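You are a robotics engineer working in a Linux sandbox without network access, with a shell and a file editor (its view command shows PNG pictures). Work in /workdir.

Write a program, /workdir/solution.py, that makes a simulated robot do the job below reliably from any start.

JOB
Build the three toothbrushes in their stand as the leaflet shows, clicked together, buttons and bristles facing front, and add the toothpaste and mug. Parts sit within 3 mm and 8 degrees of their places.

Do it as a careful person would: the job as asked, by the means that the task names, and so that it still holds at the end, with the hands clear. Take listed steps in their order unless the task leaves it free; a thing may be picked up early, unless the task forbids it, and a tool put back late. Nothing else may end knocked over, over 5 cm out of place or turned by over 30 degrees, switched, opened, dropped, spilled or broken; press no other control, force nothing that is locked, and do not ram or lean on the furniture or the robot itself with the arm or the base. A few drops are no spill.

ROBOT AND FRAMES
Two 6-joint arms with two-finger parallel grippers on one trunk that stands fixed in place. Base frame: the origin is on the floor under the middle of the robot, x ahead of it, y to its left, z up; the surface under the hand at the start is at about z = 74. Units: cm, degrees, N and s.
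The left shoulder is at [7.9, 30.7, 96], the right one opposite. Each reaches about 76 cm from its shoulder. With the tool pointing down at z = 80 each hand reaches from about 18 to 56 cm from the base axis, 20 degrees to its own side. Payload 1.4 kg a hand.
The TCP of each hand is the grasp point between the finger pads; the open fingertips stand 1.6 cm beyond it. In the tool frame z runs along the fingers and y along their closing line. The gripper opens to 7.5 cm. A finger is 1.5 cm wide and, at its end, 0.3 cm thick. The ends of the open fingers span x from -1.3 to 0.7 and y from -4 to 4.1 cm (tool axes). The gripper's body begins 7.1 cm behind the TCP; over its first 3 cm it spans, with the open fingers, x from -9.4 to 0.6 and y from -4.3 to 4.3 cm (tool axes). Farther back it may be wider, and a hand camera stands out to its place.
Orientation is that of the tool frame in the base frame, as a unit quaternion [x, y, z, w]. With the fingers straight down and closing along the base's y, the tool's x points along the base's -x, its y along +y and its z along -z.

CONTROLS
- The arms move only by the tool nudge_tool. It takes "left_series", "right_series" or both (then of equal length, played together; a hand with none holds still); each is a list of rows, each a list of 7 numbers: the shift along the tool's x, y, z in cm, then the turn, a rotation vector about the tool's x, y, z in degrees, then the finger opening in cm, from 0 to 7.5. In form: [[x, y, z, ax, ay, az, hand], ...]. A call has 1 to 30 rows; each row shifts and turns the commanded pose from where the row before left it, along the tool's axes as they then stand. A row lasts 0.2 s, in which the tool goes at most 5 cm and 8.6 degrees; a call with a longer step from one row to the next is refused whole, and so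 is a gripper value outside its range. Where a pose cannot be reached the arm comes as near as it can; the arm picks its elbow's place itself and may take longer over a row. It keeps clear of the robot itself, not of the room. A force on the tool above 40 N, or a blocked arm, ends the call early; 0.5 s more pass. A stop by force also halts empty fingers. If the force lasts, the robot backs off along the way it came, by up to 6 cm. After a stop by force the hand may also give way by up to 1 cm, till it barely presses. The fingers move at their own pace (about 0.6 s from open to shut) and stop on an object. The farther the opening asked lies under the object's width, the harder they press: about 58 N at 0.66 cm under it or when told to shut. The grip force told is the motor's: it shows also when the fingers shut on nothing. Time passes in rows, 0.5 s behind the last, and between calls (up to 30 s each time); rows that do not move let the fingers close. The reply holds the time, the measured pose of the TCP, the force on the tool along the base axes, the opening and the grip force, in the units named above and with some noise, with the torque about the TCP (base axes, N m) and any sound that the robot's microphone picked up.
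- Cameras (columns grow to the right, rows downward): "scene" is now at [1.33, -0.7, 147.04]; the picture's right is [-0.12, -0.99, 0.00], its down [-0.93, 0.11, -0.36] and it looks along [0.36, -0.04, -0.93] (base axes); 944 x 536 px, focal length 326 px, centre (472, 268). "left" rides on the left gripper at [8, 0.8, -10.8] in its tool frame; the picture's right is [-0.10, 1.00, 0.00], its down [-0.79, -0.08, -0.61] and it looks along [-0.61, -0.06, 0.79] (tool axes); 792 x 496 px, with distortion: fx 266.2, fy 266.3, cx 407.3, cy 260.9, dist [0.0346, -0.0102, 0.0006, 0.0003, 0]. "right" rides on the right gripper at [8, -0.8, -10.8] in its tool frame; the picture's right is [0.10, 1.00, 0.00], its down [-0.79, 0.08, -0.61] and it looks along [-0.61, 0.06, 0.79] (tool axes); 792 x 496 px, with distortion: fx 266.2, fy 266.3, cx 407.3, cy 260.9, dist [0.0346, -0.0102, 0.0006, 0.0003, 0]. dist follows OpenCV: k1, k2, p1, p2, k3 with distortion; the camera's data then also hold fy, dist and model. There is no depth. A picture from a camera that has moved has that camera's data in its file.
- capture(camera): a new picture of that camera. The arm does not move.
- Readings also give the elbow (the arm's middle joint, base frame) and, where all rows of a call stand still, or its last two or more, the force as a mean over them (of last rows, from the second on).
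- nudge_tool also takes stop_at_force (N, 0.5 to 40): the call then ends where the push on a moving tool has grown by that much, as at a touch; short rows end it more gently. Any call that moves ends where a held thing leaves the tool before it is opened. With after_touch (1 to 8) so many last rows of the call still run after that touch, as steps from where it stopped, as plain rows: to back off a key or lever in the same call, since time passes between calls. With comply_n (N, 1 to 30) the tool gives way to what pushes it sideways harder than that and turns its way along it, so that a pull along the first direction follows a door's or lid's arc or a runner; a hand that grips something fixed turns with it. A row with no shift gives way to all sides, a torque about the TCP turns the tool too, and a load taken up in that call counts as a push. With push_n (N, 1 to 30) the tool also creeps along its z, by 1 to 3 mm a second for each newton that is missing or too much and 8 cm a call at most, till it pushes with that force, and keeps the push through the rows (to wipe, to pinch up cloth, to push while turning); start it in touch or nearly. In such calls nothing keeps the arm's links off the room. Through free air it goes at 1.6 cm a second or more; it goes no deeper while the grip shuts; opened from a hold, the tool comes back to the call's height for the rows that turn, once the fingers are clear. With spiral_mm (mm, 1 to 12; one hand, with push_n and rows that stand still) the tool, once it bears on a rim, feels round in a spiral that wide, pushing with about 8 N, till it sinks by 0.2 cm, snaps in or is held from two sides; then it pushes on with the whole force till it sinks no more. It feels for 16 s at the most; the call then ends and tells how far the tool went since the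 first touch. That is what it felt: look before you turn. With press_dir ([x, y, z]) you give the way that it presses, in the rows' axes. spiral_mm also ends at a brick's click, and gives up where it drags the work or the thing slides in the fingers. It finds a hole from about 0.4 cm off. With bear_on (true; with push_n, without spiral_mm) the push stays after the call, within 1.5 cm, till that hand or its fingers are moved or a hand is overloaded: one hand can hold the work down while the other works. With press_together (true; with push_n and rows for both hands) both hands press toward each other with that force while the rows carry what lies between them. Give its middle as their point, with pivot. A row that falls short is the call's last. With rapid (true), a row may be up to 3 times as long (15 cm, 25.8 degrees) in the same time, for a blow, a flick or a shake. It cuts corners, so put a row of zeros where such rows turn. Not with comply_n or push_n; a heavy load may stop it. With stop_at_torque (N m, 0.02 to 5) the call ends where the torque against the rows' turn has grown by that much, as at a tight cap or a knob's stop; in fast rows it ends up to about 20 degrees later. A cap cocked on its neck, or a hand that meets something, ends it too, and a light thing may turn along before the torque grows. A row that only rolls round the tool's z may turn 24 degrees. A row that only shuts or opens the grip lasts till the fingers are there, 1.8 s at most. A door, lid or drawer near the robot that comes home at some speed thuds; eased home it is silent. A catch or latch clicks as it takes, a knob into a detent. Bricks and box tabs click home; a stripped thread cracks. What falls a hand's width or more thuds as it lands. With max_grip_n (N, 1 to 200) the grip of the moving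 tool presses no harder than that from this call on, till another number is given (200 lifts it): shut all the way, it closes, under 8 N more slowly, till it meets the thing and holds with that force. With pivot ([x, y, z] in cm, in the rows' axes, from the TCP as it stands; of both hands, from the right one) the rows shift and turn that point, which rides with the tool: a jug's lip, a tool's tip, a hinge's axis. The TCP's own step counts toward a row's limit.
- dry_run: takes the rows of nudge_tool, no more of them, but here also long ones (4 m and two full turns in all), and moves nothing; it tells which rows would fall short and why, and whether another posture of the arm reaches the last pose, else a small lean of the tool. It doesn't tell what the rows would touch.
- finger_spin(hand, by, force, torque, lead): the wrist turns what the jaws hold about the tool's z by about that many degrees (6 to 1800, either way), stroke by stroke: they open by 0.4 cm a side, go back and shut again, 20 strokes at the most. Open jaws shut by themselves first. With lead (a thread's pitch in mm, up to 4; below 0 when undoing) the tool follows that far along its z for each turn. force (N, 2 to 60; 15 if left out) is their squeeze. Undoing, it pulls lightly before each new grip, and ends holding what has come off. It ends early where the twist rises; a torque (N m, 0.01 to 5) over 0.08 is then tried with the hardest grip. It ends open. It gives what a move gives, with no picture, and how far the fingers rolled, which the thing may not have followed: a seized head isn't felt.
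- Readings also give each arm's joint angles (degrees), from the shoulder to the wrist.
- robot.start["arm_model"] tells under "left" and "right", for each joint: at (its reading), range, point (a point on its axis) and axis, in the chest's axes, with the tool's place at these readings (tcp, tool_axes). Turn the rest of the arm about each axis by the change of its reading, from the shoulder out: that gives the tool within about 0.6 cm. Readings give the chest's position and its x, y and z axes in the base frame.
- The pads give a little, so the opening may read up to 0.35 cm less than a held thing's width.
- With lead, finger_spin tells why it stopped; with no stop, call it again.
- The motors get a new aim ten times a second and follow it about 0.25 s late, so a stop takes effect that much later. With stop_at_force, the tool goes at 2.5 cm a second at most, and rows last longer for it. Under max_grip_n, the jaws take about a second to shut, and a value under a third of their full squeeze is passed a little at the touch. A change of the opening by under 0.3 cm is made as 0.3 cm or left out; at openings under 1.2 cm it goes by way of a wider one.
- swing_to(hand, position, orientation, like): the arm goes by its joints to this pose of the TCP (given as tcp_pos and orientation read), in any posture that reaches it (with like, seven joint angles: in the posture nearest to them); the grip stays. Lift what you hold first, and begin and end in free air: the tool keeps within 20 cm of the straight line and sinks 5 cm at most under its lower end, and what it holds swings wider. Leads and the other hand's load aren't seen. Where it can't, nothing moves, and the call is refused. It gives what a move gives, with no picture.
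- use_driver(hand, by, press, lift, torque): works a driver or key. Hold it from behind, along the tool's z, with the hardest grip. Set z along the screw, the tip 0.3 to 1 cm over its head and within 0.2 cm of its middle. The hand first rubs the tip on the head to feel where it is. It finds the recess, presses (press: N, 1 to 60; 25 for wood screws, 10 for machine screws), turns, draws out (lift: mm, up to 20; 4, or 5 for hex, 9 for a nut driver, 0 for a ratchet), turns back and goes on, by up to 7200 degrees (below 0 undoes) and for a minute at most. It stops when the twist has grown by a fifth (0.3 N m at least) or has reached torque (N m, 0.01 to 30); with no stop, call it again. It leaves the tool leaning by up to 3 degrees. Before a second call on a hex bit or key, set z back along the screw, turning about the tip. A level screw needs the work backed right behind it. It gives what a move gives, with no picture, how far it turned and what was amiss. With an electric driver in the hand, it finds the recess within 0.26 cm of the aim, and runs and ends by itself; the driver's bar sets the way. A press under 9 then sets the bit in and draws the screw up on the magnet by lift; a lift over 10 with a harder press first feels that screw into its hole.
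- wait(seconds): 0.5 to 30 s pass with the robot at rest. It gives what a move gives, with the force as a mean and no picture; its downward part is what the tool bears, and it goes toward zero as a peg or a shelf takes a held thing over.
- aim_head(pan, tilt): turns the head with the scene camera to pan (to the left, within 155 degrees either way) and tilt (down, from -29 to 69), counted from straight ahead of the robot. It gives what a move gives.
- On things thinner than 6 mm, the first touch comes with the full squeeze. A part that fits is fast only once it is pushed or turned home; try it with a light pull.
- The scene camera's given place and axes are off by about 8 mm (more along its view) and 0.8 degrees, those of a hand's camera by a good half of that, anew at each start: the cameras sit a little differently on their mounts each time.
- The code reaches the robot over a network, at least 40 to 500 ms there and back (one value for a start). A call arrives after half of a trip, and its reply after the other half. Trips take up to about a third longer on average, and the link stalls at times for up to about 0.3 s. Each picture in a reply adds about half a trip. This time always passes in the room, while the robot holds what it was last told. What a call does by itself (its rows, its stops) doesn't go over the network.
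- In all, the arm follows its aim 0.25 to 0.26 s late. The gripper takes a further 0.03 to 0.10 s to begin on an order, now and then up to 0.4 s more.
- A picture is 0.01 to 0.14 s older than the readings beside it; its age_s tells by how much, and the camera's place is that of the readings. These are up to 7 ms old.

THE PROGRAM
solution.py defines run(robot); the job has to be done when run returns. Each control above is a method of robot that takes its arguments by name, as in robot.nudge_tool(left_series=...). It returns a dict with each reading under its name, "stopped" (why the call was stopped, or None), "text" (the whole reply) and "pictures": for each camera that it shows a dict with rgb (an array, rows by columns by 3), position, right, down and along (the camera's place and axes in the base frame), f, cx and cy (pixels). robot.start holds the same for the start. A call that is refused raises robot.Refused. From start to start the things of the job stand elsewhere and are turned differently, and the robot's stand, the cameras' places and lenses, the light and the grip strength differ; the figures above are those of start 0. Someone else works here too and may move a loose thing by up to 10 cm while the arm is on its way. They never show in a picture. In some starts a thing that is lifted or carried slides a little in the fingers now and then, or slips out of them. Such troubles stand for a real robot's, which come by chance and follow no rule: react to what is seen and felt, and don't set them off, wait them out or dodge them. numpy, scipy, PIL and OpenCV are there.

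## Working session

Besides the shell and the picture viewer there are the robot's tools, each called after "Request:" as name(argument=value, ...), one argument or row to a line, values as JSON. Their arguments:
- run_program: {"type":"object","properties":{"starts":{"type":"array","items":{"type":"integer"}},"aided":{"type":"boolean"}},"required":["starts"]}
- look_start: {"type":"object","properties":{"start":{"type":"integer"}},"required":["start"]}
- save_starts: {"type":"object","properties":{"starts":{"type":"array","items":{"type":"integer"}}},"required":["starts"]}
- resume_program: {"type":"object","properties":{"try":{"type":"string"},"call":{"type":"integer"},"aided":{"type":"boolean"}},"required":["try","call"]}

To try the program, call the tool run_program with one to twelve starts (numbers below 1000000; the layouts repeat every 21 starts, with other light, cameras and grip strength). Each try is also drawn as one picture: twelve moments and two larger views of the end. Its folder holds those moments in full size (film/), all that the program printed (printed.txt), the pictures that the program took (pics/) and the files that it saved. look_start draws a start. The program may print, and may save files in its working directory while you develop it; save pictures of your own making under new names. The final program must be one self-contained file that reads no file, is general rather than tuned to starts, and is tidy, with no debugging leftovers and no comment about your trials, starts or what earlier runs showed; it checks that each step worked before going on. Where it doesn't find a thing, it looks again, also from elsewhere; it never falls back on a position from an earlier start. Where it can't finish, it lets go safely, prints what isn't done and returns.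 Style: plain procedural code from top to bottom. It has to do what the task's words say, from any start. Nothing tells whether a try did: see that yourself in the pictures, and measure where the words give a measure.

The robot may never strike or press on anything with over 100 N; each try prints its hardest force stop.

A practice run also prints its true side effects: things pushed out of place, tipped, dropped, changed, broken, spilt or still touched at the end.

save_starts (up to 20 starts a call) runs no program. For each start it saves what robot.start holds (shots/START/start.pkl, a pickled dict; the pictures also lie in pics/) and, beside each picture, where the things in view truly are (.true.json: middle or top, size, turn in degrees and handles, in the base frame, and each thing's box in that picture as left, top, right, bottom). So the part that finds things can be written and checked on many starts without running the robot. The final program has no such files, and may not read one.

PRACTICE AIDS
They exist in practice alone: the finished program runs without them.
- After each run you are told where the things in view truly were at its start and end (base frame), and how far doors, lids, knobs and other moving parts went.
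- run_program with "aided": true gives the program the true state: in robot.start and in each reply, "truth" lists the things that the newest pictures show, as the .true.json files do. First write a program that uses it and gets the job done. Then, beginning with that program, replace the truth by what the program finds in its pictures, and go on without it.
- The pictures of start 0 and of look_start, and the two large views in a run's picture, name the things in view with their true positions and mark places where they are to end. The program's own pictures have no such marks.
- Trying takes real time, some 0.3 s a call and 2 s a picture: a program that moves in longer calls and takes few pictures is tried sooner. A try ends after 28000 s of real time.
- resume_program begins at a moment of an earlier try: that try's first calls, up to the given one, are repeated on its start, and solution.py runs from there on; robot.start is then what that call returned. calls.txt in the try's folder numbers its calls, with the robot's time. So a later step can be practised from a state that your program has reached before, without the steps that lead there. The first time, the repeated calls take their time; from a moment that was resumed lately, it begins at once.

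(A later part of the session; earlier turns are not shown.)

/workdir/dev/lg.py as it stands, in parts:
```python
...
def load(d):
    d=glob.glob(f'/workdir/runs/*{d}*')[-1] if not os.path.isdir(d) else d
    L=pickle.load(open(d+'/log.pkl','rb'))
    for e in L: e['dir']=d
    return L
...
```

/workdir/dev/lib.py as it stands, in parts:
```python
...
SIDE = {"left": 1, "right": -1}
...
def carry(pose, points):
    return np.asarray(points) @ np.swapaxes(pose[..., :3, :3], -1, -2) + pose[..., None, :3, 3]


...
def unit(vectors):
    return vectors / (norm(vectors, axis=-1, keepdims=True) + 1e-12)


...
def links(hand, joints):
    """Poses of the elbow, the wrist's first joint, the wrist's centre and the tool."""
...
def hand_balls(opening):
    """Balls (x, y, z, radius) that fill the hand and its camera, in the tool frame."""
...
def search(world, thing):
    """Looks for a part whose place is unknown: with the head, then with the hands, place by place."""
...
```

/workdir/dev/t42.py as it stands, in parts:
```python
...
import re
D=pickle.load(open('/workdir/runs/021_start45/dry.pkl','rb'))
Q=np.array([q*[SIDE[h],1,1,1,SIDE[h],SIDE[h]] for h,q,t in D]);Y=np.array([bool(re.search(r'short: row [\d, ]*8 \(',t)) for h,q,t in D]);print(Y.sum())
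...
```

Request:
run_program(
  starts=[45],
  aided=true,
)

```text
start 45: the program ran to its end; ended at 407 s after 1502 calls; force stops 0; side effects: none; picture: runs/028_start45/film.png
truly, at the start (base frame, cm): toothbrush stand middle [46.8, -2.4, 75.4], turned -83.0 degrees; battery sleeve middle [61.3, 13.0, 76.4], turned 161.0 degrees; toothbrush battery middle [25.5, 11.6, 76.5], turned -44.0 degrees; battery sleeve middle [49.6, 40.8, 76.4], turned 60.0 degrees; toothbrush battery middle [31.3, 24.9, 76.5], turned 168.0 degrees; battery sleeve middle [56.8, 28.7, 76.4], turned 133.0 degrees; toothbrush battery middle [55.8, 6.1, 76.5], turned 105.0 degrees; toothpaste tube middle [35.7, 43.3, 80.3], turned -147.0 degrees; tooth mug middle [47.3, 25.1, 78.2], turned 7.0 degrees; motor unit middle [47.0, -36.3, 80.0], turned -92.0 degrees; brush head middle [39.6, -42.5, 78.5], turned -92.0 degrees; motor unit middle [46.8, -42.8, 80.0], turned -92.0 degrees; brush head middle [40.1, -29.5, 78.5], turned -92.0 degrees; motor unit middle [47.3, -29.8, 80.0], turned -92.0 degrees; brush head middle [39.8, -36.0, 78.5], turned -92.0 degrees; peg board middle [43.5, -36.2, 75.3], turned -92.0 degrees
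truly, at the end (base frame, cm): toothbrush stand middle [46.8, -2.4, 75.4], turned -83.0 degrees; battery sleeve middle [61.3, 13.0, 76.4], turned 161.0 degrees; toothbrush battery middle [25.5, 11.6, 76.5], turned -44.0 degrees; battery sleeve middle [49.6, 40.8, 76.4], turned 60.0 degrees; toothbrush battery middle [31.3, 24.9, 76.5], turned 168.0 degrees; battery sleeve middle [56.8, 28.7, 76.4], turned 133.0 degrees; toothbrush battery middle [55.8, 6.1, 76.5], turned 105.0 degrees; toothpaste tube middle [35.7, 43.3, 80.3], turned -147.0 degrees; tooth mug middle [47.3, 25.1, 78.2], turned 7.0 degrees; motor unit middle [47.0, -36.3, 80.0], turned -92.0 degrees; brush head middle [39.6, -42.5, 78.5], turned -92.0 degrees; motor unit middle [46.8, -42.8, 80.0], turned -92.0 degrees; brush head middle [40.1, -29.5, 78.5], turned -92.0 degrees; motor unit middle [47.3, -29.8, 80.0], turned -92.0 degrees; brush head middle [39.8, -36.0, 78.5], turned -92.0 degrees; peg board middle [43.5, -36.2, 75.3], turned -92.0 degrees
```

```bash
cd /workdir/dev; head -c 700 ../runs/028_start45/notes.txt; cat > t60.py <<'E'
from lg import *
import re,collections
from scipy.optimize import minimize
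D=pickle.load(open('/workdir/runs/021_start45/dry.pkl','rb'))+pickle.load(open('/workdir/runs/028_start45/dry.pkl','rb'))
print(collections.Counter(re.sub(r'[\d.]+','#',t)[:100] for h,q,t in D).most_common(6))
X=[];Y=[];S=[]
for h,q,t in D:
    if 'row 8:' in t and "row 8: the arm would meet" not in t: continue
    if 'row 8:' not in t and 'every row' not in t: continue
    e,k,w,T=links(h,q);s=np.array([1,SIDE[h],1])
    X.append(np.r_[[k[:3,3],w[:3,3]],carry(T,[[-4.4,0,-9],[0,0,0],[8,0,-10.8],[-2,0,-3]])]*s);Y.append('row 8:' in t)
X=np.array(X);Y=np.array(Y);print(len(Y),Y.sum())
def gap(p,X=X):
    x0,y0,z0,z1=p[:4];r=p[4:10];tx,tr=p[10:12]
    a=norm(X-np.clip(X,[x0,-y0,z0],[x0,y0,z1]),axis=-1)-r
    b=np.hypot(X[...,0]-tx,X[...,1])-r-tr
    return np.c_[a,b]
def loss(p):
    g=gap(p).min(1);return np.logaddexp(0,np.where(Y,g,-g)/0.5).sum()
best=None
rng=np.random.default_rng(0)
for i in range(8):
    p=np.r_[4,30,90,96,15,17,14,9,11,10,0,3]+rng.normal(size=12)*2*(i>0)
    r=minimize(loss,p,method='Powell',options=dict(maxiter=40))
    g=gap(r.x);m=g.min(1);print(round(r.fun),r.x.round(1),'missed',((m>0)&Y).sum(),'worst',m[Y].max().round(1),'false',((m<0)&~Y).sum(),np.bincount(g.argmin(1)[Y],minlength=12))
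E
python3 t60.py
```

```text
{'stopped': None, 'text': 'every row is in reach', 'every row is in reach': '', 'truth': [{'name': 'toothbrush stand', 'centre': [46.8, -2.4, 75.4], 'size': [34.0, 8.5, 2.8], 'yaw': -83.0, 'tilt': 0, 'foot_top_z': [74.0, 76.8]}, {'name': 'battery sleeve', 'centre': [61.3, 13.0, 76.4], 'size': [2.4, 2.4, 4.8], 'yaw': 161.0, 'tilt': 0, 'foot_top_z': [74.0, 78.8]}, {'name': 'toothbrush battery', 'centre': [25.5, 11.6, 76.5], 'size': [1.4, 1.4, 5.0], 'yaw': -44.0, 'tilt': 0, 'foot_top_z': [74.0, 79.0]}, {'name': 'battery sleeve', 'centre': [49.6, 40.8, 76.4], 'size': [2.4, 2.4, 4.8], 'yaw': 60.0, 'tilt': 0, 'foot_top_z': [74.0, 78.8]}, {'name': 'toothbrush battery', 'centre': [31.3, 24.9, 76.5],[('every row is in reach', 2030), ("left hand would fall short: row # (row #: the arm would meet the robot's body; short by # cm and # d", 189), ("right hand would fall short: row # (row #: the arm would meet the robot's body; short by # cm and # ", 95), ("left hand would fall short: row #, # (row #: the arm would meet the robot's body; short by # cm and ", 51), ("right hand would fall short: row #, # (row #: the arm would meet the robot's body; short by # cm and", 26), ("right hand would fall short: row #, #, # (row #: the arm would meet the robot's body; short by # cm ", 4)]
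2315 285
617 [  6.5  35.7 102.6  84.9   1.5  18.   17.6   7.2   5.7 -14.3 -77.4   3. ] missed 94 worst 8.4 false 85 [  0  32 250   0   3   0   0   0   0   0   0   0]
612 [  -0.8   32.9   61.9   79.4   11.     6.3   26.2    2.8   17.2  -13.3 -373.   325.1] missed 91 worst 5.7 false 94 [  0   0 241   0  44   0   0   0   0   0   0   0]
594 [  4.6  34.7  42.3  81.8   5.8  21.4  20.   14.3   3.    8.2 -53.1   3.7] missed 90 worst 9.7 false 84 [  0  37 137 111   0   0   0   0   0   0   0   0]
521 [  4.3  34.6  67.1  79.1   4.3  -7.   20.6 -11.1  13.1  18.5 -41.1   7.6] missed 78 worst 7.6 false 75 [  0   0  53   0  42 190   0   0   0   0   0   0]
618 [  3.7  34.5  98.2  83.3   8.3  21.3  20.6   7.8  -5.3 -20.3 -38.    0.1] missed 92 worst 8.3 false 87 [  0  35 250   0   0   0   0   0   0   0   0   0]
480 [   14.3    38.7    43.8    84.5     1.6     4.4     9.6     5.9     3.2     7.3 -1346.1   716.2] missed 67 worst 10.3 false 58 [  0   0  69 137  36  43   0   0   0   0   0   0]
525 [  3.1  34.1  93.6  78.4   9.5  -5.6  22.1  -7.   14.6  19.9 -42.3   0.8] missed 80 worst 7.3 false 75 [  0   0  53   0  45 187   0   0   0   0   0   0]
657 [  -1.1   33.3  -69.8   79.    16.7  -17.9   26.6   19.7   -3.2    8.5 -225.7    5.1] missed 91 worst 8.7 false 84 [  0   0 222  63   0   0   0   0   0   0   0   0]
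```

```bash
cd /workdir/dev; cat > t61.py <<'E'
from lg import *
import re
D=pickle.load(open('/workdir/runs/021_start45/dry.pkl','rb'))+pickle.load(open('/workdir/runs/028_start45/dry.pkl','rb'))
R=[]
for h,q,t in D:
    e,k,w,T=links(h,q);s=np.array([1,SIDE[h],1])
    R.append((np.r_[[w[:3,3]],carry(T,[[-4.4,0,-9],[0,0,0],[8,0,-10.8]])]*s,'body' in t,q))
X=np.array([r[0] for r in R]);Y=np.array([r[1] for r in R])
img=np.full((900,1400,3),255,np.uint8)
for i in range(4):
    for row,(a,b) in enumerate(((1,0),(2,0))):
        for y in (False,True):
            for p in X[Y==y][:,i]:
                if row==0: u,v=i*350+int(p[0]*7),int(440-(p[1]+30)*4.6)
                else: u,v=i*350+int(p[0]*7),int(890-(p[2]-70)*7)
                cv2.circle(img,(u,v),2 if y else 1,(0,0,255) if y else (0,160,0),-1)
cv2.imwrite('a.png',img)
E
python3 t61.py; ls ../runs/027_start73/film | head -20
```

```text
00_0s.png
01_53s.png
02_99s.png
03_177s.png
04_248s.png
05_336s.png
06_428s.png
07_485s.png
08_552s.png
09_679s.png
10_744s.png
11_831s.png
```

View /workdir/dev/a.png

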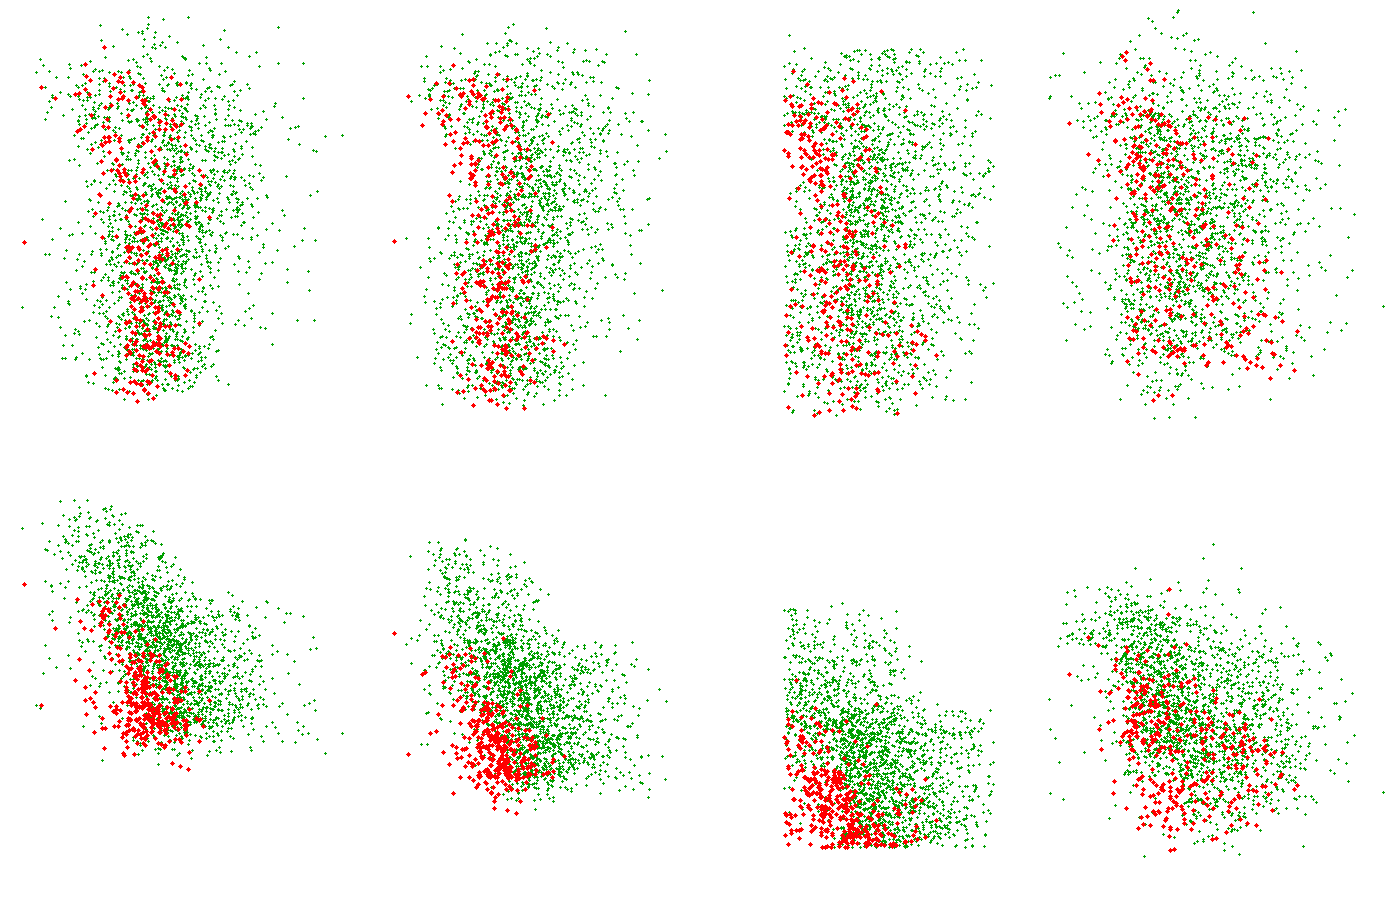

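View /workdir/runs/027_start73/film.png

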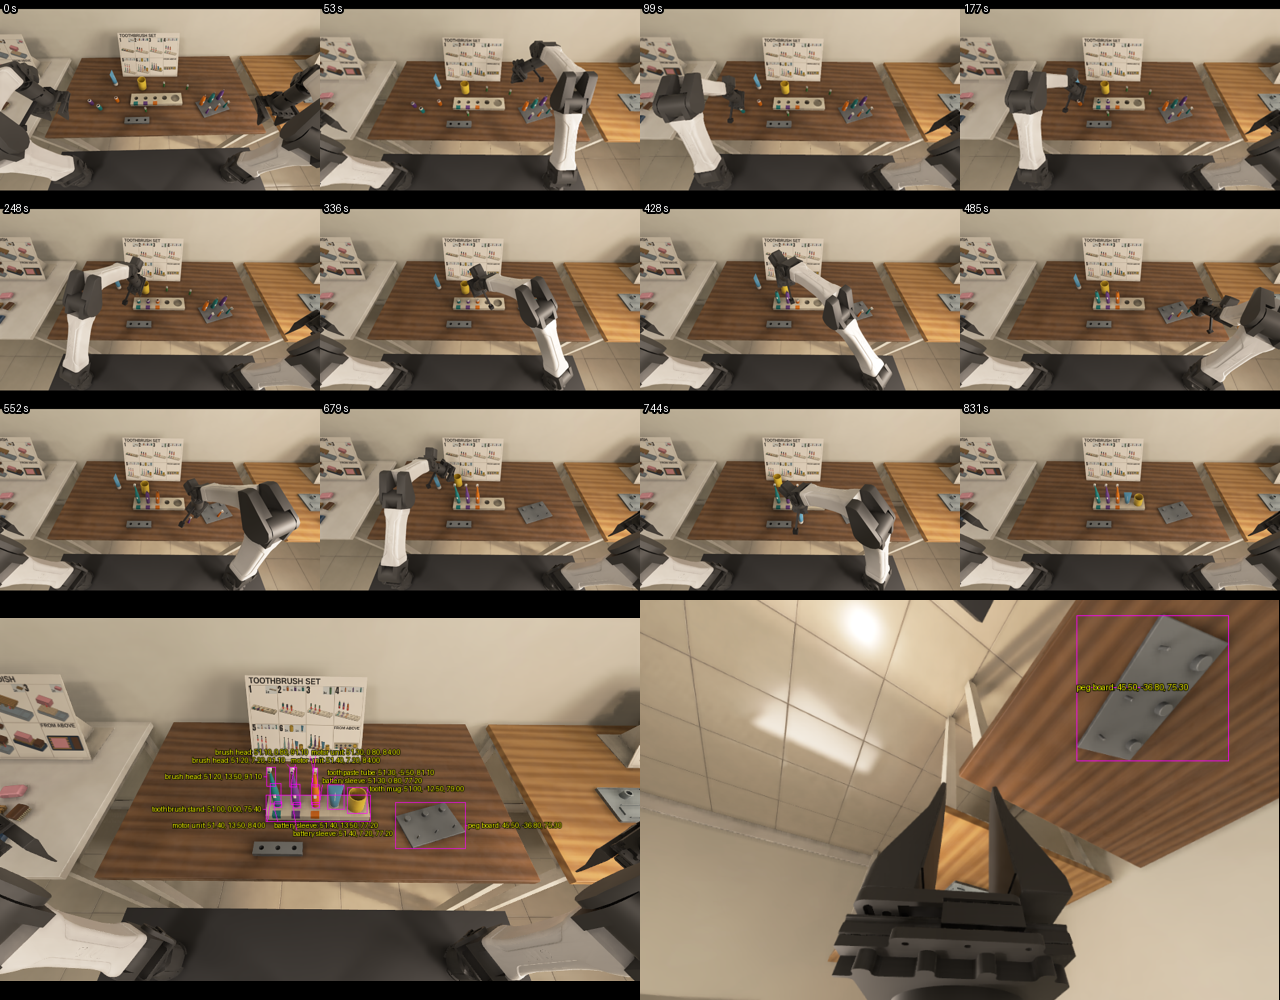

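```bash
cd /workdir/dev; cat > t60.py <<'E'
from lg import *
import re,collections
from scipy.optimize import minimize
D=pickle.load(open('/workdir/runs/021_start45/dry.pkl','rb'))+pickle.load(open('/workdir/runs/028_start45/dry.pkl','rb'))
B=hand_balls(4);grp=np.where(B[:,0]>0.4,3,np.where(B[:,2]>-7,0,np.where(B[:,2]>-10,1,2)))
X=[];Y=[];E=[];Q=[]
for h,q,t in D:
    if 'body' not in t and 'every row' not in t: continue
    if 'body' in t and not re.search(r'row [\d, ]*8 \(',t): continue
    e,k,w,T=links(h,q);s=np.array([1,SIDE[h],1])
    X.append(carry(T,B[:,:3])*s);Y.append('body' in t);E.append(e[:3,3]*s);Q.append(q*[SIDE[h],1,1,1,SIDE[h],SIDE[h]])
X=np.array(X);Y=np.array(Y);E=np.array(E);Q=np.array(Q);print(len(Y),Y.sum())
S=np.array([6,30,96.]);u=unit(E-S);t=np.clip(((X-S)*u[:,None]).sum(-1),0,26);UA=norm(X-S-t[...,None]*u[:,None],axis=-1)
def gap(p):
    x0,y0,z0,z1,rs,ru=p[:6];r=B[:,3]+np.r_[p[6:10]][grp]
    a=norm(X-np.clip(X,[-50,-y0,z0],[x0,y0,z1]),axis=-1)-r
    b=norm(X-np.clip(X,[6,30,80],[6,30,96]),axis=-1)-r-rs
    c=UA-r-ru
    return np.c_[a,b,c]
def loss(p):
    g=gap(p).min(1);return np.minimum(np.logaddexp(0,np.where(Y,g,-g)/0.4),6).sum()+((p[6:10]-2)**2).sum()*.3
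rng=np.random.default_rng(0)
for i in range(4):
    p=np.r_[14,38,80,89,4,4,2,2,2,2]+rng.normal(size=10)*1.5*(i>0)
    r=minimize(loss,p,method='Powell',options=dict(maxiter=12))
    g=gap(r.x);m=g.min(1);k=g.argmin(1)[Y];print(round(r.fun),r.x.round(1),'missed',((m>0)&Y).sum(),'worst',np.sort(m[Y])[-8:].round(1),'false',((m<0)&~Y).sum(),np.bincount(k//len(B)*4+grp[k%len(B)],minlength=12))
for i in np.argsort(-m*Y)[:12]: print(Q[i].round(),m[i].round(1),X[i,-4].round(),X[i,0].round())
E
python3 t60.py
```

```text
2399 369
175 [ 16.8  41.6  64.9  84.6 -70.6   6.1   1.3   0.9   1.9  -0.6] missed 37 worst [0.7 0.7 0.9 1.3 1.4 1.4 2.  6.9] false 28 [238  24   0  53   0   0   0   0  31   4   0  19]
172 [16.7 41.5 79.8 84.3  5.9  4.8  1.5  1.3  2.6 -0.3] missed 36 worst [0.7 0.7 0.9 1.4 1.4 1.5 1.8 7.2] false 27 [236  27   2  49  30   7   0  14   0   0   0   4]
178 [16.1 40.7 79.1 83.6  5.1  4.   2.3  1.5  2.   0.5] missed 36 worst [0.7 0.8 1.1 1.1 1.5 1.6 1.6 7.2] false 34 [254   8   0  53  36   0   0  14   0   0   0   4]
175 [16.8 41.6 71.4 84.6  4.6  6.1  1.2  0.9  1.9 -0.6] missed 37 worst [0.7 0.7 0.9 1.3 1.4 1.4 2.  6.9] false 29 [238  24   0  53   0   0   0   1  31   4   0  18]
[-98. -21. 124.  83.  22. -75.] 6.9 [ 17.  14. 113.] [15. 12. 99.]
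[-67.  42. 103.  -2.  44.  42.] 2.0 [20. -9. 80.] [35. -9. 79.]
[-62.  43. 102. -11. -38. -31.] 1.4 [27. -7. 80.] [ 20. -20.  80.]
[-65.  36.  97.  58.  12. -45.] 1.4 [27.  8. 95.] [28.  4. 82.]
[-39.   3. 144.  48.  23. -55.] 1.3 [23. 31. 99.] [21. 30. 84.]
[ -7. -26. 142.  68.  -6.  58.] 0.9 [ 12.  18. 103.] [14. 24. 90.]
[-72.  46.  99. -17.  36.  24.] 0.7 [ 19. -13.  80.] [ 33. -18.  81.]
[ 59.  -0. 141.  41.  -4.  72.] 0.7 [26. 39. 95.] [19. 43. 82.]
[-66.  47.  92.  30.  44.  74.] 0.7 [ 19. -10.  80.] [32. -5. 76.]
[-64.  52.  77.  51. -18. -92.] 0.6 [35. -6. 85.] [ 26. -13.  76.]
[-67.  46.  86.  54.   3. -32.] 0.6 [25.  4. 91.] [26. -3. 78.]
[-69.  38.  92.  35.  53.  70.] 0.6 [ 19. -10.  86.] [33. -6. 85.]
```

```bash
cd /workdir/dev; for r in ../runs/02[2-6]*; do [ -f $r/notes.txt ] && awk -v r=$(basename $r) '/^==/{k=substr($2,1,1)} /PRESS/{printf "%s%s%s ", k,($2=="True"?"":"!"),$4} END{print r}' $r/notes.txt; done; grep -B12 -A6 "PRESS False" ../runs/022_start55/notes.txt | cut -c1-160 | head -60
```

```text
m3 m3 h3 h3 022_start53
m3 m3 m3 h!2 h!2 h!2 h!2 h3 h3 022_start55
m3 m3 m3 h2 h3 h3 022_start56
m3 m2 m2 h2 h2 h2 022_start65
m3 m3 h3 h3 023_start66
m3 m4 h3 023_start68
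024_start68
024_start71
025_start63
025_start71
m3 m3 h3 h3 026_start72
m3 m3 m3 h2 h2 h3 026_start73
m3 m3 m3 h3 h3 h3 026_start74
m3 m3 h3 h3 026_start75
m3 m3 m3 h3 h3 h3 026_start76
m2 m3 m3 h3 h3 h4 026_start77
m3 m3 m4 h4 h!2 h!2 h3 026_start78
m3 m3 m3 h3 h3 h3 026_start79
m3 m3 m3 h3 h3 h2 026_start80
m3 m3 h3 h3 026_start81
  seat 1.00 0.45 stand [ 0.01  0.06 -0.07] base [0. 0.] foot [-0.07  0.26  1.02]
  SINK 269 1.5 aim [ 0.03 -0.01 -0.27] from [0.09 0.1  1.13] end [ 0.25 -0.05  0.07] 
  SINK 271 1.5 aim [ 0.2  -0.01 -0.27] from [ 0.11 -0.08  0.63] end [0.4  0.15 0.18] 
  SINK 273 1.5 aim [-0.14 -0.   -0.27] from [-0.33  0.11  0.87] end [-0.06  0.14  0.08] 
  SINK 275 1.5 aim [ 0.03  0.13 -0.27] from [0.12 0.28 1.08] end [0.27 0.06 0.1 ] 
  SINK 277 1.5 aim [ 0.02 -0.15 -0.27] from [ 0.04 -0.18  0.67] end [ 0.27 -0.04  0.14] 
  load 279 w 1.06 0.98 0.98 foot [0. 0. 0.] rot [-0.2  -0.03 -0.  ] |true [ 0.01 -0.12 -0.19] z90.9 t1 y0
  seat 1.00 0.77 stand [-0.19 -0.13 -0.04] base [ 0.2  -0.24] foot [0.04 0.04 1.88]
  load 281 w 1.06 1.00 1.00 foot [ 0.   -0.01 -0.01] rot [-0.22 -0.06  0.  ] |true [-0.13 -0.23 -0.26] z89.9 t0 y-0
  seat 1.00 0.57 stand [-0.01  0.03  0.03] base [0. 0.] foot [-0.2   0.4   0.83]
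  SINK 283 1.5 aim [ 0.12  0.08 -0.3 ] from [0.15 0.08 0.74] end [0.25 0.28 0.07] 
  SINK 285 1.5 aim [ 0.45  0.09 -0.3 ] from [0.48 0.12 0.81] end [ 0.08 -0.25 -1.38] 
  PRESS False calls 2 foot [ 0.09  0.19 13.49]
  load 289 w 1.06 0.96 0.98 foot [-0.    0.01  0.01] rot [ 0.28 -0.01  0.  ] |true [-0.12 -0.22 -0.27] z91.0 t1 y0
  seat 0.96 0.43 stand [-0.14 -0.1  -0.13] base [0. 0.] foot [-0.11  0.29  2.05]
  load 291 w 1.06 1.00 1.00 foot [ 0.   -0.   -0.01] rot [-0.17 -0.06 -0.  ] |true [-0.34 -0.28 -0.24] z89.9 t0 y1
  seat 1.00 0.60 stand [0.23 0.14 0.14] base [0. 0.] foot [0.2  0.34 0.8 ]
  SINK 293 1.5 aim [ 0.06 -0.11 -0.35] from [ 0.04 -0.19  0.95] end [0.18 0.06 0.06] 
  SINK 295 1.5 aim [ 0.21  0.04 -0.35] from [0.21 0.09 0.91] end [ 0.47  0.19 -0.  ] 
  SINK 297 1.5 aim [-0.09 -0.26 -0.35] from [-0.04 -0.25  0.66] end [ 0.09 -0.06  0.02] 
  SINK 299 1.5 aim [ 0.56 -0.1  -0.35] from [ 0.62 -0.1   0.56] end [ 0.11 -0.49 -1.49] 
  PRESS False calls 2 foot [ 0.08  0.07 13.44]
  load 305 w 1.06 1.00 1.00 foot [0.   0.   0.01] rot [-0.24 -0.07 -0.  ] |true [-0.16 -0.54 -0.08] z76.1 t0 y0
  SINK 307 short [ 0.31 -0.04  0.39]
  END placed False
== head.t left turn 90 pitch 50 cost 6.2  call 310
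  see 312 True 0.93 [0.1  0.18 0.06 2.64] |true [-0.3  -0.45 -0.11] z74.0 t0 y-3
  see 314 True 0.94 [-0.02 -0.13  0.02 -0.7 ] |true [-0.17 -0.47 -0.13] z74.0 t0 y-2
--
  seat 1.00 0.65 stand [0.23 0.01 0.1 ] base [0.15 0.03] foot [0.52 0.06 0.36]
  SINK 327 1.5 aim [ 0.05  0.07 -0.28] from [ 0.18 -0.03  0.6 ] end [0.23 0.18 0.12] 
  SINK 329 1.5 aim [ 0.22  0.07 -0.28] from [0.36 0.04 0.98] end [0.53 0.2  0.19] 
  SINK 331 1.5 aim [-0.12  0.07 -0.28] from [-0.1   0.1   0.85] end [0.04 0.18 0.21] 
  SINK 333 1.5 aim [ 0.05  0.21 -0.28] from [0.02 0.36 1.1 ] end [0.15 0.26 0.15] 
  SINK 335 1.5 aim [ 0.05 -0.07 -0.28] from [ 0.11 -0.16  0.6 ] end [ 0.04 -0.02  0.16] 
  load 337 w 1.06 0.98 0.97 foot [ 0.   -0.01  0.  ] rot [-0.29 -0.05 -0.  ] |true [-0.05 -0.37 -0.27] z90.5 t0 y-4
  seat 1.00 0.55 stand [ 0.05 -0.01  0.06] base [0. 0.] foot [-0.05  0.16  1.53]
  load 339 w 1.06 0.97 0.98 foot [-0.  0. -0.] rot [ 0.25 -0.04  0.  ] |true [-0.01 -0.29 -0.36] z89.8 t0 y-4
  seat 1.00 0.70 stand [-0.02  0.08 -0.02] base [ 0.1  -0.19] foot [0.12 0.   0.8 ]
  SINK 341 1.5 aim [ 0.14  0.07 -0.27] from [0.17 0.04 0.89] end [0.38 0.07 0.15] 
  SINK 343 1.5 aim [ 0.47  0.07 -0.27] from [0.48 0.2  0.84] end [ 0.16 -0.47 -1.48] 
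  PRESS False calls 2 foot [ 0.29  0.17 13.46]
  load 347 w 1.06 0.98 0.98 foot [-0.    0.    0.01] rot [-0.34 -0.03 -0.  ] |true [-0.08 -0.22 -0.22] z90.7 t0 y-4
  seat 1.00 0.58 stand [-0.19 -0.12 -0.07] base [0. 0.] foot [0.39 0.38 1.77]
  load 349 w 1.06 0.98 0.98 foot [ 0.   -0.   -0.01] rot [ 0.24 -0.05  0.  ] |true [-0.13 -0.27 -0.21] z90.0 t0 y-4
  seat 1.00 0.48 stand [0.14 0.04 0.09] base [0. 0.] foot [0.13 0.14 0.96]
  SINK 351 1.5 aim [ 0.01 -0.06 -0.34] from [-0.02 -0.05  0.67] end [0.12 0.17 0.08] 
  SINK 353 1.5 aim [ 0.16  0.09 -0.34] from [0.22 0.22 1.17] end [0.37 0.39 0.16] 
  SINK 355 1.5 aim [-0.14 -0.21 -0.34] from [-0.24 -0.22  0.44] end [ 0.02 -0.14  0.07] 
  SINK 357 1.5 aim [ 0.51 -0.06 -0.34] from [0.5  0.01 0.68] end [ 0.16 -0.43 -1.27] 
  PRESS False calls 2 foot [ 0.17  0.04 13.51]
  load 363 w 1.06 0.97 0.98 foot [0. 0. 0.] rot [-0.13 -0.06 -0.  ] |true [-0.01 -0.6  -0.13] z76.1 t0 y-5
  SINK 365 short [ 0.22 -0.23  0.34]
  END placed False
== head.p left turn 90 pitch 44 cost 2.1  call 368
  board 0.83 [ 0.18  0.28 -0.59]
  see 370 True 0.97 [ 0.06 -0.    0.22 -0.11] |true [-0.3  -0.19 -0.24] z74.8 t0 y-0
```

```bash
cd /workdir/dev; grep -B7 -A3 "PRESS False" ../runs/026_start78/notes.txt | cut -c1-160 | head -40; cat t55.py; grep -h -B1 "PRESS True" ../runs/026*/notes.txt | grep -c SINK
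```

```text
  load 304 w 1.14 1.00 foot [ 0.01 -0.05  0.01] rot [-1.09 -0.01  0.  ] |true [-0.47 -0.11 -0.12] z76.5 t1 y0
  route 305 top 24.8
  load 307 w 1.14 0.97 foot [-0.    0.01  0.  ] rot [ 0.06 -0.02  0.  ] |true [-0.33 -0.2  -0.01] z91.2 t1 y-0
  seat 0.98 0.81 base [0.04 0.08] foot [ 0.06 -0.19  2.05]
  load 309 w 1.14 0.86 0.96 0.86 1.00 0.95 foot [ 0.22 -0.   -0.19] rot [ 0.02 -1.7   0.  ] |true [-0.41 -0.18  0.21] z90.1 t1 y-0
  seat 0.98 0.73 base [0.03 0.07] foot [0.1  0.3  0.75]
  SINK 311 1.5 aim [-0.06  0.08 -0.29] from [-0.1   0.08  0.78] end [-0.29  0.14 -0.68] 
  PRESS False calls 2 foot [ 0.12  0.44 13.77]
  SINK 315 1.5 aim [-0.23  0.08 -0.29] from [-0.32  0.04  0.55] end [-0.37  0.1  -0.83] 
  PRESS False calls 2 foot [ 0.1   0.43 13.71]
  SINK 319 1.5 aim [ 0.11  0.08 -0.29] from [0.03 0.12 0.68] end [ 0.58 -0.04  0.41] 
  SINK 321 1.5 aim [-0.11  0.23 -0.29] from [-0.16  0.2   0.74] end [0.28 0.09 0.44] 
  SINK 323 1.5 aim [-0.11 -0.08 -0.29] from [-0.22 -0.06  0.64] end [ 0.26 -0.25  0.43] 
import glob,re,collections,sys,numpy as np
D=collections.defaultdict(list)
for f in glob.glob(f'/workdir/runs/{sys.argv[1]}*/notes.txt'):
    L=open(f).read().split('\n')+['']*6;kind=None
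    for i,l in enumerate(L):
        if l.startswith('=='): kind=l.split()[1].split('.')[0]
        m=re.search(r'SINK \d+ 1.5 aim \[(.*?)\].*end \[(.*?)\]',l)
        if m:
            z=float(m[2].split()[2]);nx=[x for x in L[i+1:i+6] if 'TEXT' not in x][0]
            ok='PRESS True' in nx or (' 0.5 aim' in nx and any('END True' in x for x in L[i+2:i+6]))
            D[kind,ok].append(z)
for k in sorted(D): print(k,len(D[k]),np.percentile(D[k],[0,10,50,90,100]).round(2))
0
```

```bash
cd /workdir/dev; grep -n -B6 -A6 -E "FAILED|STALL|NOT HOME|FOLLOW" ../runs/026_start80/notes.txt | cut -c1-175 | head -90
```

```text
53-  see 112 True 0.96 0.96 [-0.01  0.04 -0.   -0.  ] |true [ 0.03 -0.12  0.03] z74.0 t0
54-  grip 113 1.26 53.2
55-  load 115 w 1.26 1.00 foot [0.04 0.08 0.01] rot [ 1.28 -0.25 -0.02] |true [-0.01 -0.2  -0.06] z76.3 t1
56-  route 116 top 11.1
57-  load 118 w 1.26 0.95 foot [-0.03 -0.01  0.01] rot [-0.09  0.23  0.  ] |true [-0.85 -0.38 -0.17] z81.0 t1
58-  seat 0.96 0.77 base [0.81 0.29] foot [-0.64  0.66  1.39]
59:  FOLLOW STAND [ 0.57 -0.58  0.    0.    0.   -0.14]
60-  seat 0.98 0.77 base [0.07 0.  ] foot [-0.65  0.67  1.4 ]
61-  load 120 w 1.26 0.93 foot [-0.02 -0.02  0.02] rot [-0.34  0.13  0.01] |true [-0.54 -0.26 -0.16] z79.6 t1
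62-  seat 0.97 0.75 base [0.22 0.13] foot [-0.98  0.72  0.01]
63-  SINK 122 1.5 aim [ 0.08  0.01 -0.05] from [-0.67 -0.07  0.25] end [-0.02 -0.02  0.19] 
64-  SINK 124 1.5 aim [-0.09  0.01 -0.05] from [-0.22 -0.06  0.54] end [0.27 0.24 0.24] 
65-  SINK 126 1.5 aim [ 0.25  0.01 -0.05] from [-0.84  0.13  0.37] end [ 0.33 -0.08  0.07] 
--
74-  SINK 139 0.5 aim [-0.14  0.05 -1.7 ] from [ 0.45  0.07 -0.4 ] end [ 0.67  0.14 -2.45] 
75-  home 142
76-  END True placed True
77-== battery.t right head 57 pitch 37 cost 0.8   call 143
78-  see 145 True 0.07 0.90 [-0.6  -0.39 -0.86  0.  ] |true [1.49 1.07 0.91] z74.0 t0
79-  see 147 False 0.43 0.37 [0. 0. 0. 0.] |true [1.49 1.07 0.91] z74.0 t0
80:  TAKE FAILED width 3.17
81-  END False placed False
82:  STALL battery.t 1
83-== battery.p left head -1 pitch 54 cost 3.0   call 150
84-  see 154 True 0.89 0.89 [-0.05  0.12  0.07  0.  ] |true [ 0.99  0.18 -0.02] z74.0 t0
85-  see 156 True 0.79 0.79 [0.01 0.02 0.06 0.  ] |true [ 0.99  0.16 -0.08] z74.0 t0
86-  grip 157 1.26 53.4
87-  load 159 w 1.26 0.86 0.87 0.87 0.50 0.49 foot [-0.01 -0.02 -0.05] rot [-0.43  0.05  0.  ] |true [ 0.85  0.22 -0.1 ] z76.5 t1
88-  route 160 top 11.1
--
94-  SINK 167 0.5 aim [-0.4  -0.62 -1.79] from [-0.55 -0.55 -0.78] end [-0.36 -0.52 -1.68] 
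95-  home 170
96-  END True placed True
97-== battery.t right head 87 pitch 37 cost 1.3   call 171
98-  see 175 True 0.39 0.75 [0.47 1.49 1.04 0.  ] |true [ 1.06 -0.44 -0.13] z74.0 t0
99-  see 177 False 0.47 0.47 [0. 0. 0. 0.] |true [ 0.96 -0.44 -0.13] z74.0 t0
100:  TAKE FAILED width 3.17
101-  END False placed False
102:  STALL battery.t 2
103-== battery.t right head 42 pitch 44 cost 3.0   call 180
104-  see 182 True 0.15 0.97 [ 0.02 -0.49  0.09 -0.  ] |true [ 0.91  0.07 -0.22] z74.0 t0
105-  see 184 True 0.78 0.81 [ 0.01 -0.03  0.1  -0.  ] |true [ 0.9   0.1  -0.32] z74.0 t0
106-  see 186 True 0.89 0.89 [ 0.03  0.01  0.   -0.  ] |true [ 0.86  0.08 -0.33] z74.0 t0
107-  grip 187 1.26 53.5
108-  load 189 w 1.26 0.96 foot [-0.03 -0.07 -0.06] rot [-1.25  0.09  0.02] |true [ 0.89  0.09 -0.37] z76.3 t2
--
140-  PRESS True calls 3 foot [ 0.09 -0.06  4.96]
141-  END True placed True
142-== motor.p right head -112 pitch 37 cost 5.2   call 238
143-  board 1.00 [ 0. -0.  0.]
144-  see 241 True 0.74 0.61 [-0.07  0.23  0.08 -0.14] |true [ 0.62  0.53 -0.05] z74.8 t0 y-1
145-  see 243 False 0.85 0.90 [ 0.  0.  0. -0.] |true [ 0.62  0.53 -0.05] z74.8 t0 y-1
146:  TAKE FAILED width 4.25
147-  END False placed False
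148:  STALL motor.p 1
149-== motor.t right head -97 pitch 30 cost 1.5   call 246
150-  board 0.96 [ 0. -0.  0.]
151-  see 248 True 0.98 0.98 [ 0.06  0.26  0.08 -0.04] |true [ 0.59  0.49 -0.05] z74.8 t0 y-1
152-  see 250 True 0.84 0.86 [-0.04 -0.23 -0.16  0.2 ] |true [0.63 0.72 0.11] z74.8 t0 y-1
153-  see 252 True 0.84 0.82 [ 0.02  0.04 -0.04  0.15] |true [0.61 0.68 0.15] z74.8 t0 y-2
154-  grip 253 2.3 53.3
--
288-  load 459 w 4.28 0.85 0.85 0.87 0.61 0.26 foot [ 0.04  0.   -0.02] rot [ 0.   -0.14  0.34] |true [ 0.68  0.31 -0.04] z77.9 t1 y-1
289-  seat 0.78 base [-0.67 -0.3 ] foot [-0.14 -0.14  0.94]
290-  SINK 461 1.5 aim [-0.57 -0.58 -0.1 ] from [-0.57 -0.52  1.09] end [-0.63 -0.74 -0.06] 
291-  SINK 463 1.5 aim [-0.74 -0.58 -0.1 ] from [-0.66 -0.78  1.25] end [-0.76 -0.78 -0.13] 
292-  SINK 464 0.5 aim [-0.74 -0.65 -1.9 ] from [-0.76 -0.78 -0.13] end [-0.76 -0.65 -2.08] 
293-  see 467 True 0.34 0.87 [-0.86 -0.4   0.12  0.2 ] |true [ 0.89  0.37 -0.12] z74.8 t0 y-0
294:  NOT HOME 467
295-  END True placed False
296-== tube.b left head -23 pitch 54 cost 6.6   call 468
297-  see 470 True 0.85 0.85 [ 0.08  0.15  0.01 -0.12] |true [ 0.83  0.23 -0.13] z74.8 t0 y-0
298-  see 472 True 0.82 0.86 [-0.   -0.03  0.    1.63] |true [ 0.83  0.26 -0.14] z74.8 t0 y-2
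299-  see 474 True 0.83 0.84 [-0.03 -0.05 -0.01 -0.07] |true [ 0.87  0.3  -0.13] z74.8 t0 y-2
300-  grip 475 4.28 15.1
```

```bash
cd /workdir/dev; cat t50.py; python3 t50.py 026_start80 145 147 175 177 182 184
```

```text
from lg import *
# t50.py run call call ... : whole hand pictures, small
L=load(sys.argv[1]);ims=[]
for n in map(int,sys.argv[2:]):
    e=min(L,key=lambda e:abs(e['n']-n));im=np.ascontiguousarray(view_of(e)['rgb'][:,:,::-1].astype(np.uint8))
    im=cv2.resize(im[:330,130:680],None,fx=.9,fy=.9,interpolation=cv2.INTER_AREA);cv2.putText(im,f"{e['n']} {e['where']}",(3,13),0,.45,(255,255,0),1);ims.append(im)
sheet(ims,3)
```

View /workdir/dev/a.png

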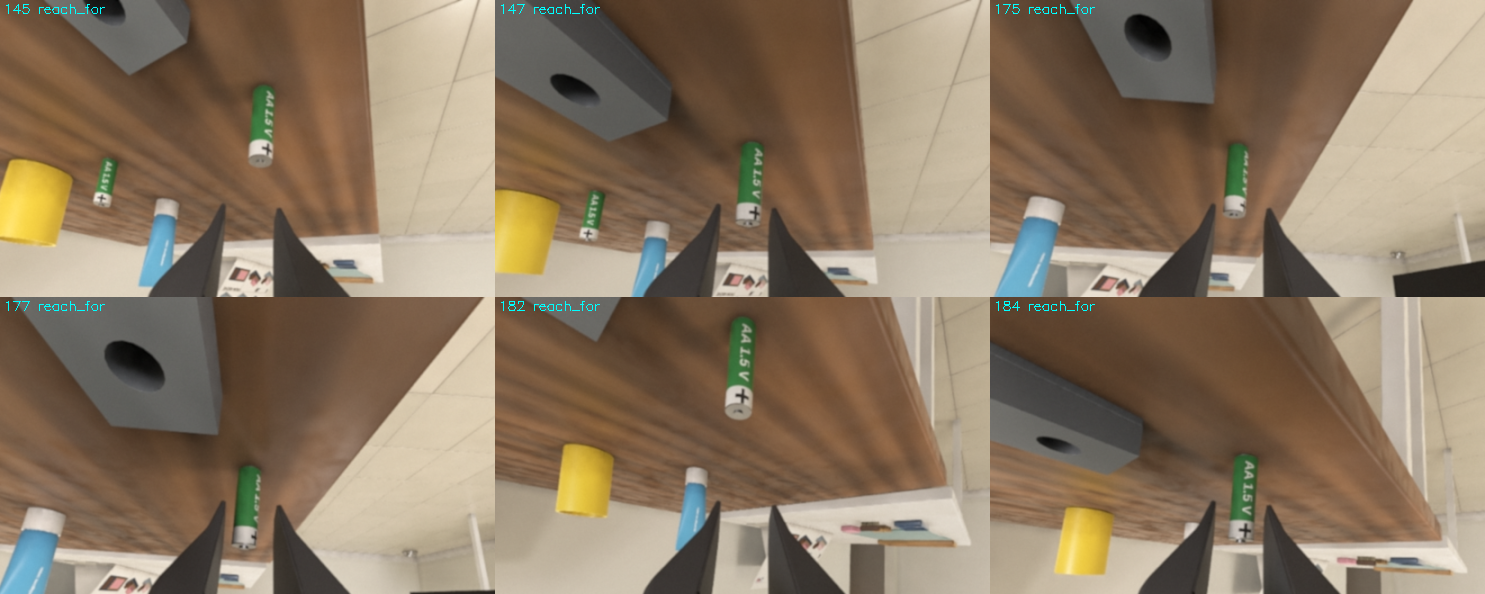

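```bash
cd /workdir/dev; cat > t62.py <<'E'
import glob,re,collections,sys,numpy as np
np.set_printoptions(precision=2,suppress=True,linewidth=200)
D=collections.defaultdict(list)
for f in glob.glob(f'/workdir/runs/{sys.argv[1]}*/notes.txt'):
    for l in open(f):
        if l.startswith('=='): kind=l.split()[1].split('.')[0];i=0
        m=re.search(r'see \d+ True .*? \[(.*?)\] \|true \[(.*?)\]',l)
        if m and i<2: D[kind,i].append([float(m[1].split()[2]),-float(m[2].split()[2])]);i+=1
for k in sorted(D): d=np.array(D[k]);print(k,len(d),'dz',np.percentile(d[:,0],[0,10,50,90,100]),'z err',np.percentile(d[:,1],[0,10,50,90,100]))
E
python3 t62.py 02[2-6]
```

```text
Traceback (most recent call last):
  File "/workdir/dev/t62.py", line 8, in <module>
    if m and i<2: D[kind,i].append([float(m[1].split()[2]),-float(m[2].split()[2])]);i+=1
             ^
NameError: name 'i' is not defined. Did you mean: 'id'?
```

```bash
cd /workdir/dev; sed -i "s/^    for l in open(f):/    i=9\n    for l in open(f):/" t62.py; python3 t62.py 02[2-6]
```

```text
('battery', 0) 52 dz [-0.86 -0.06  0.01  0.13  1.04] z err [-0.91 -0.11 -0.04  0.11  0.22]
('battery', 1) 49 dz [-0.26 -0.03  0.01  0.07  0.14] z err [-0.44 -0.1  -0.03  0.14  0.32]
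('head', 0) 66 dz [-0.07 -0.02  0.04  0.23  0.6 ] z err [-0.48  0.    0.07  0.26  0.43]
('head', 1) 66 dz [-0.14 -0.06 -0.    0.1   0.21] z err [-0.35 -0.04  0.08  0.33  0.47]
('motor', 0) 51 dz [-0.01  0.03  0.13  0.21  0.3 ] z err [-0.04  0.    0.1   0.19  0.27]
('motor', 1) 49 dz [-0.16 -0.09 -0.03  0.06  0.13] z err [-0.11 -0.04  0.06  0.18  0.36]
('mug', 0) 22 dz [-0.07 -0.02  0.05  0.17  0.26] z err [0.   0.03 0.1  0.22 0.31]
('mug', 1) 22 dz [-0.13 -0.06 -0.01  0.04  0.07] z err [-0.11 -0.01  0.1   0.24  0.32]
('sleeve', 0) 55 dz [-0.1  -0.05  0.01  0.18  0.86] z err [-0.94 -0.07  0.    0.15  0.28]
('sleeve', 1) 54 dz [-0.47 -0.03  0.04  0.08  0.74] z err [-0.67 -0.06  0.04  0.22  0.34]
('tube', 0) 40 dz [-0.39 -0.22 -0.01  0.12  0.23] z err [-1.17 -0.07  0.    0.13  0.23]
('tube', 1) 36 dz [-0.24 -0.07 -0.01  0.1   0.36] z err [-0.14 -0.11 -0.01  0.19  0.43]
```

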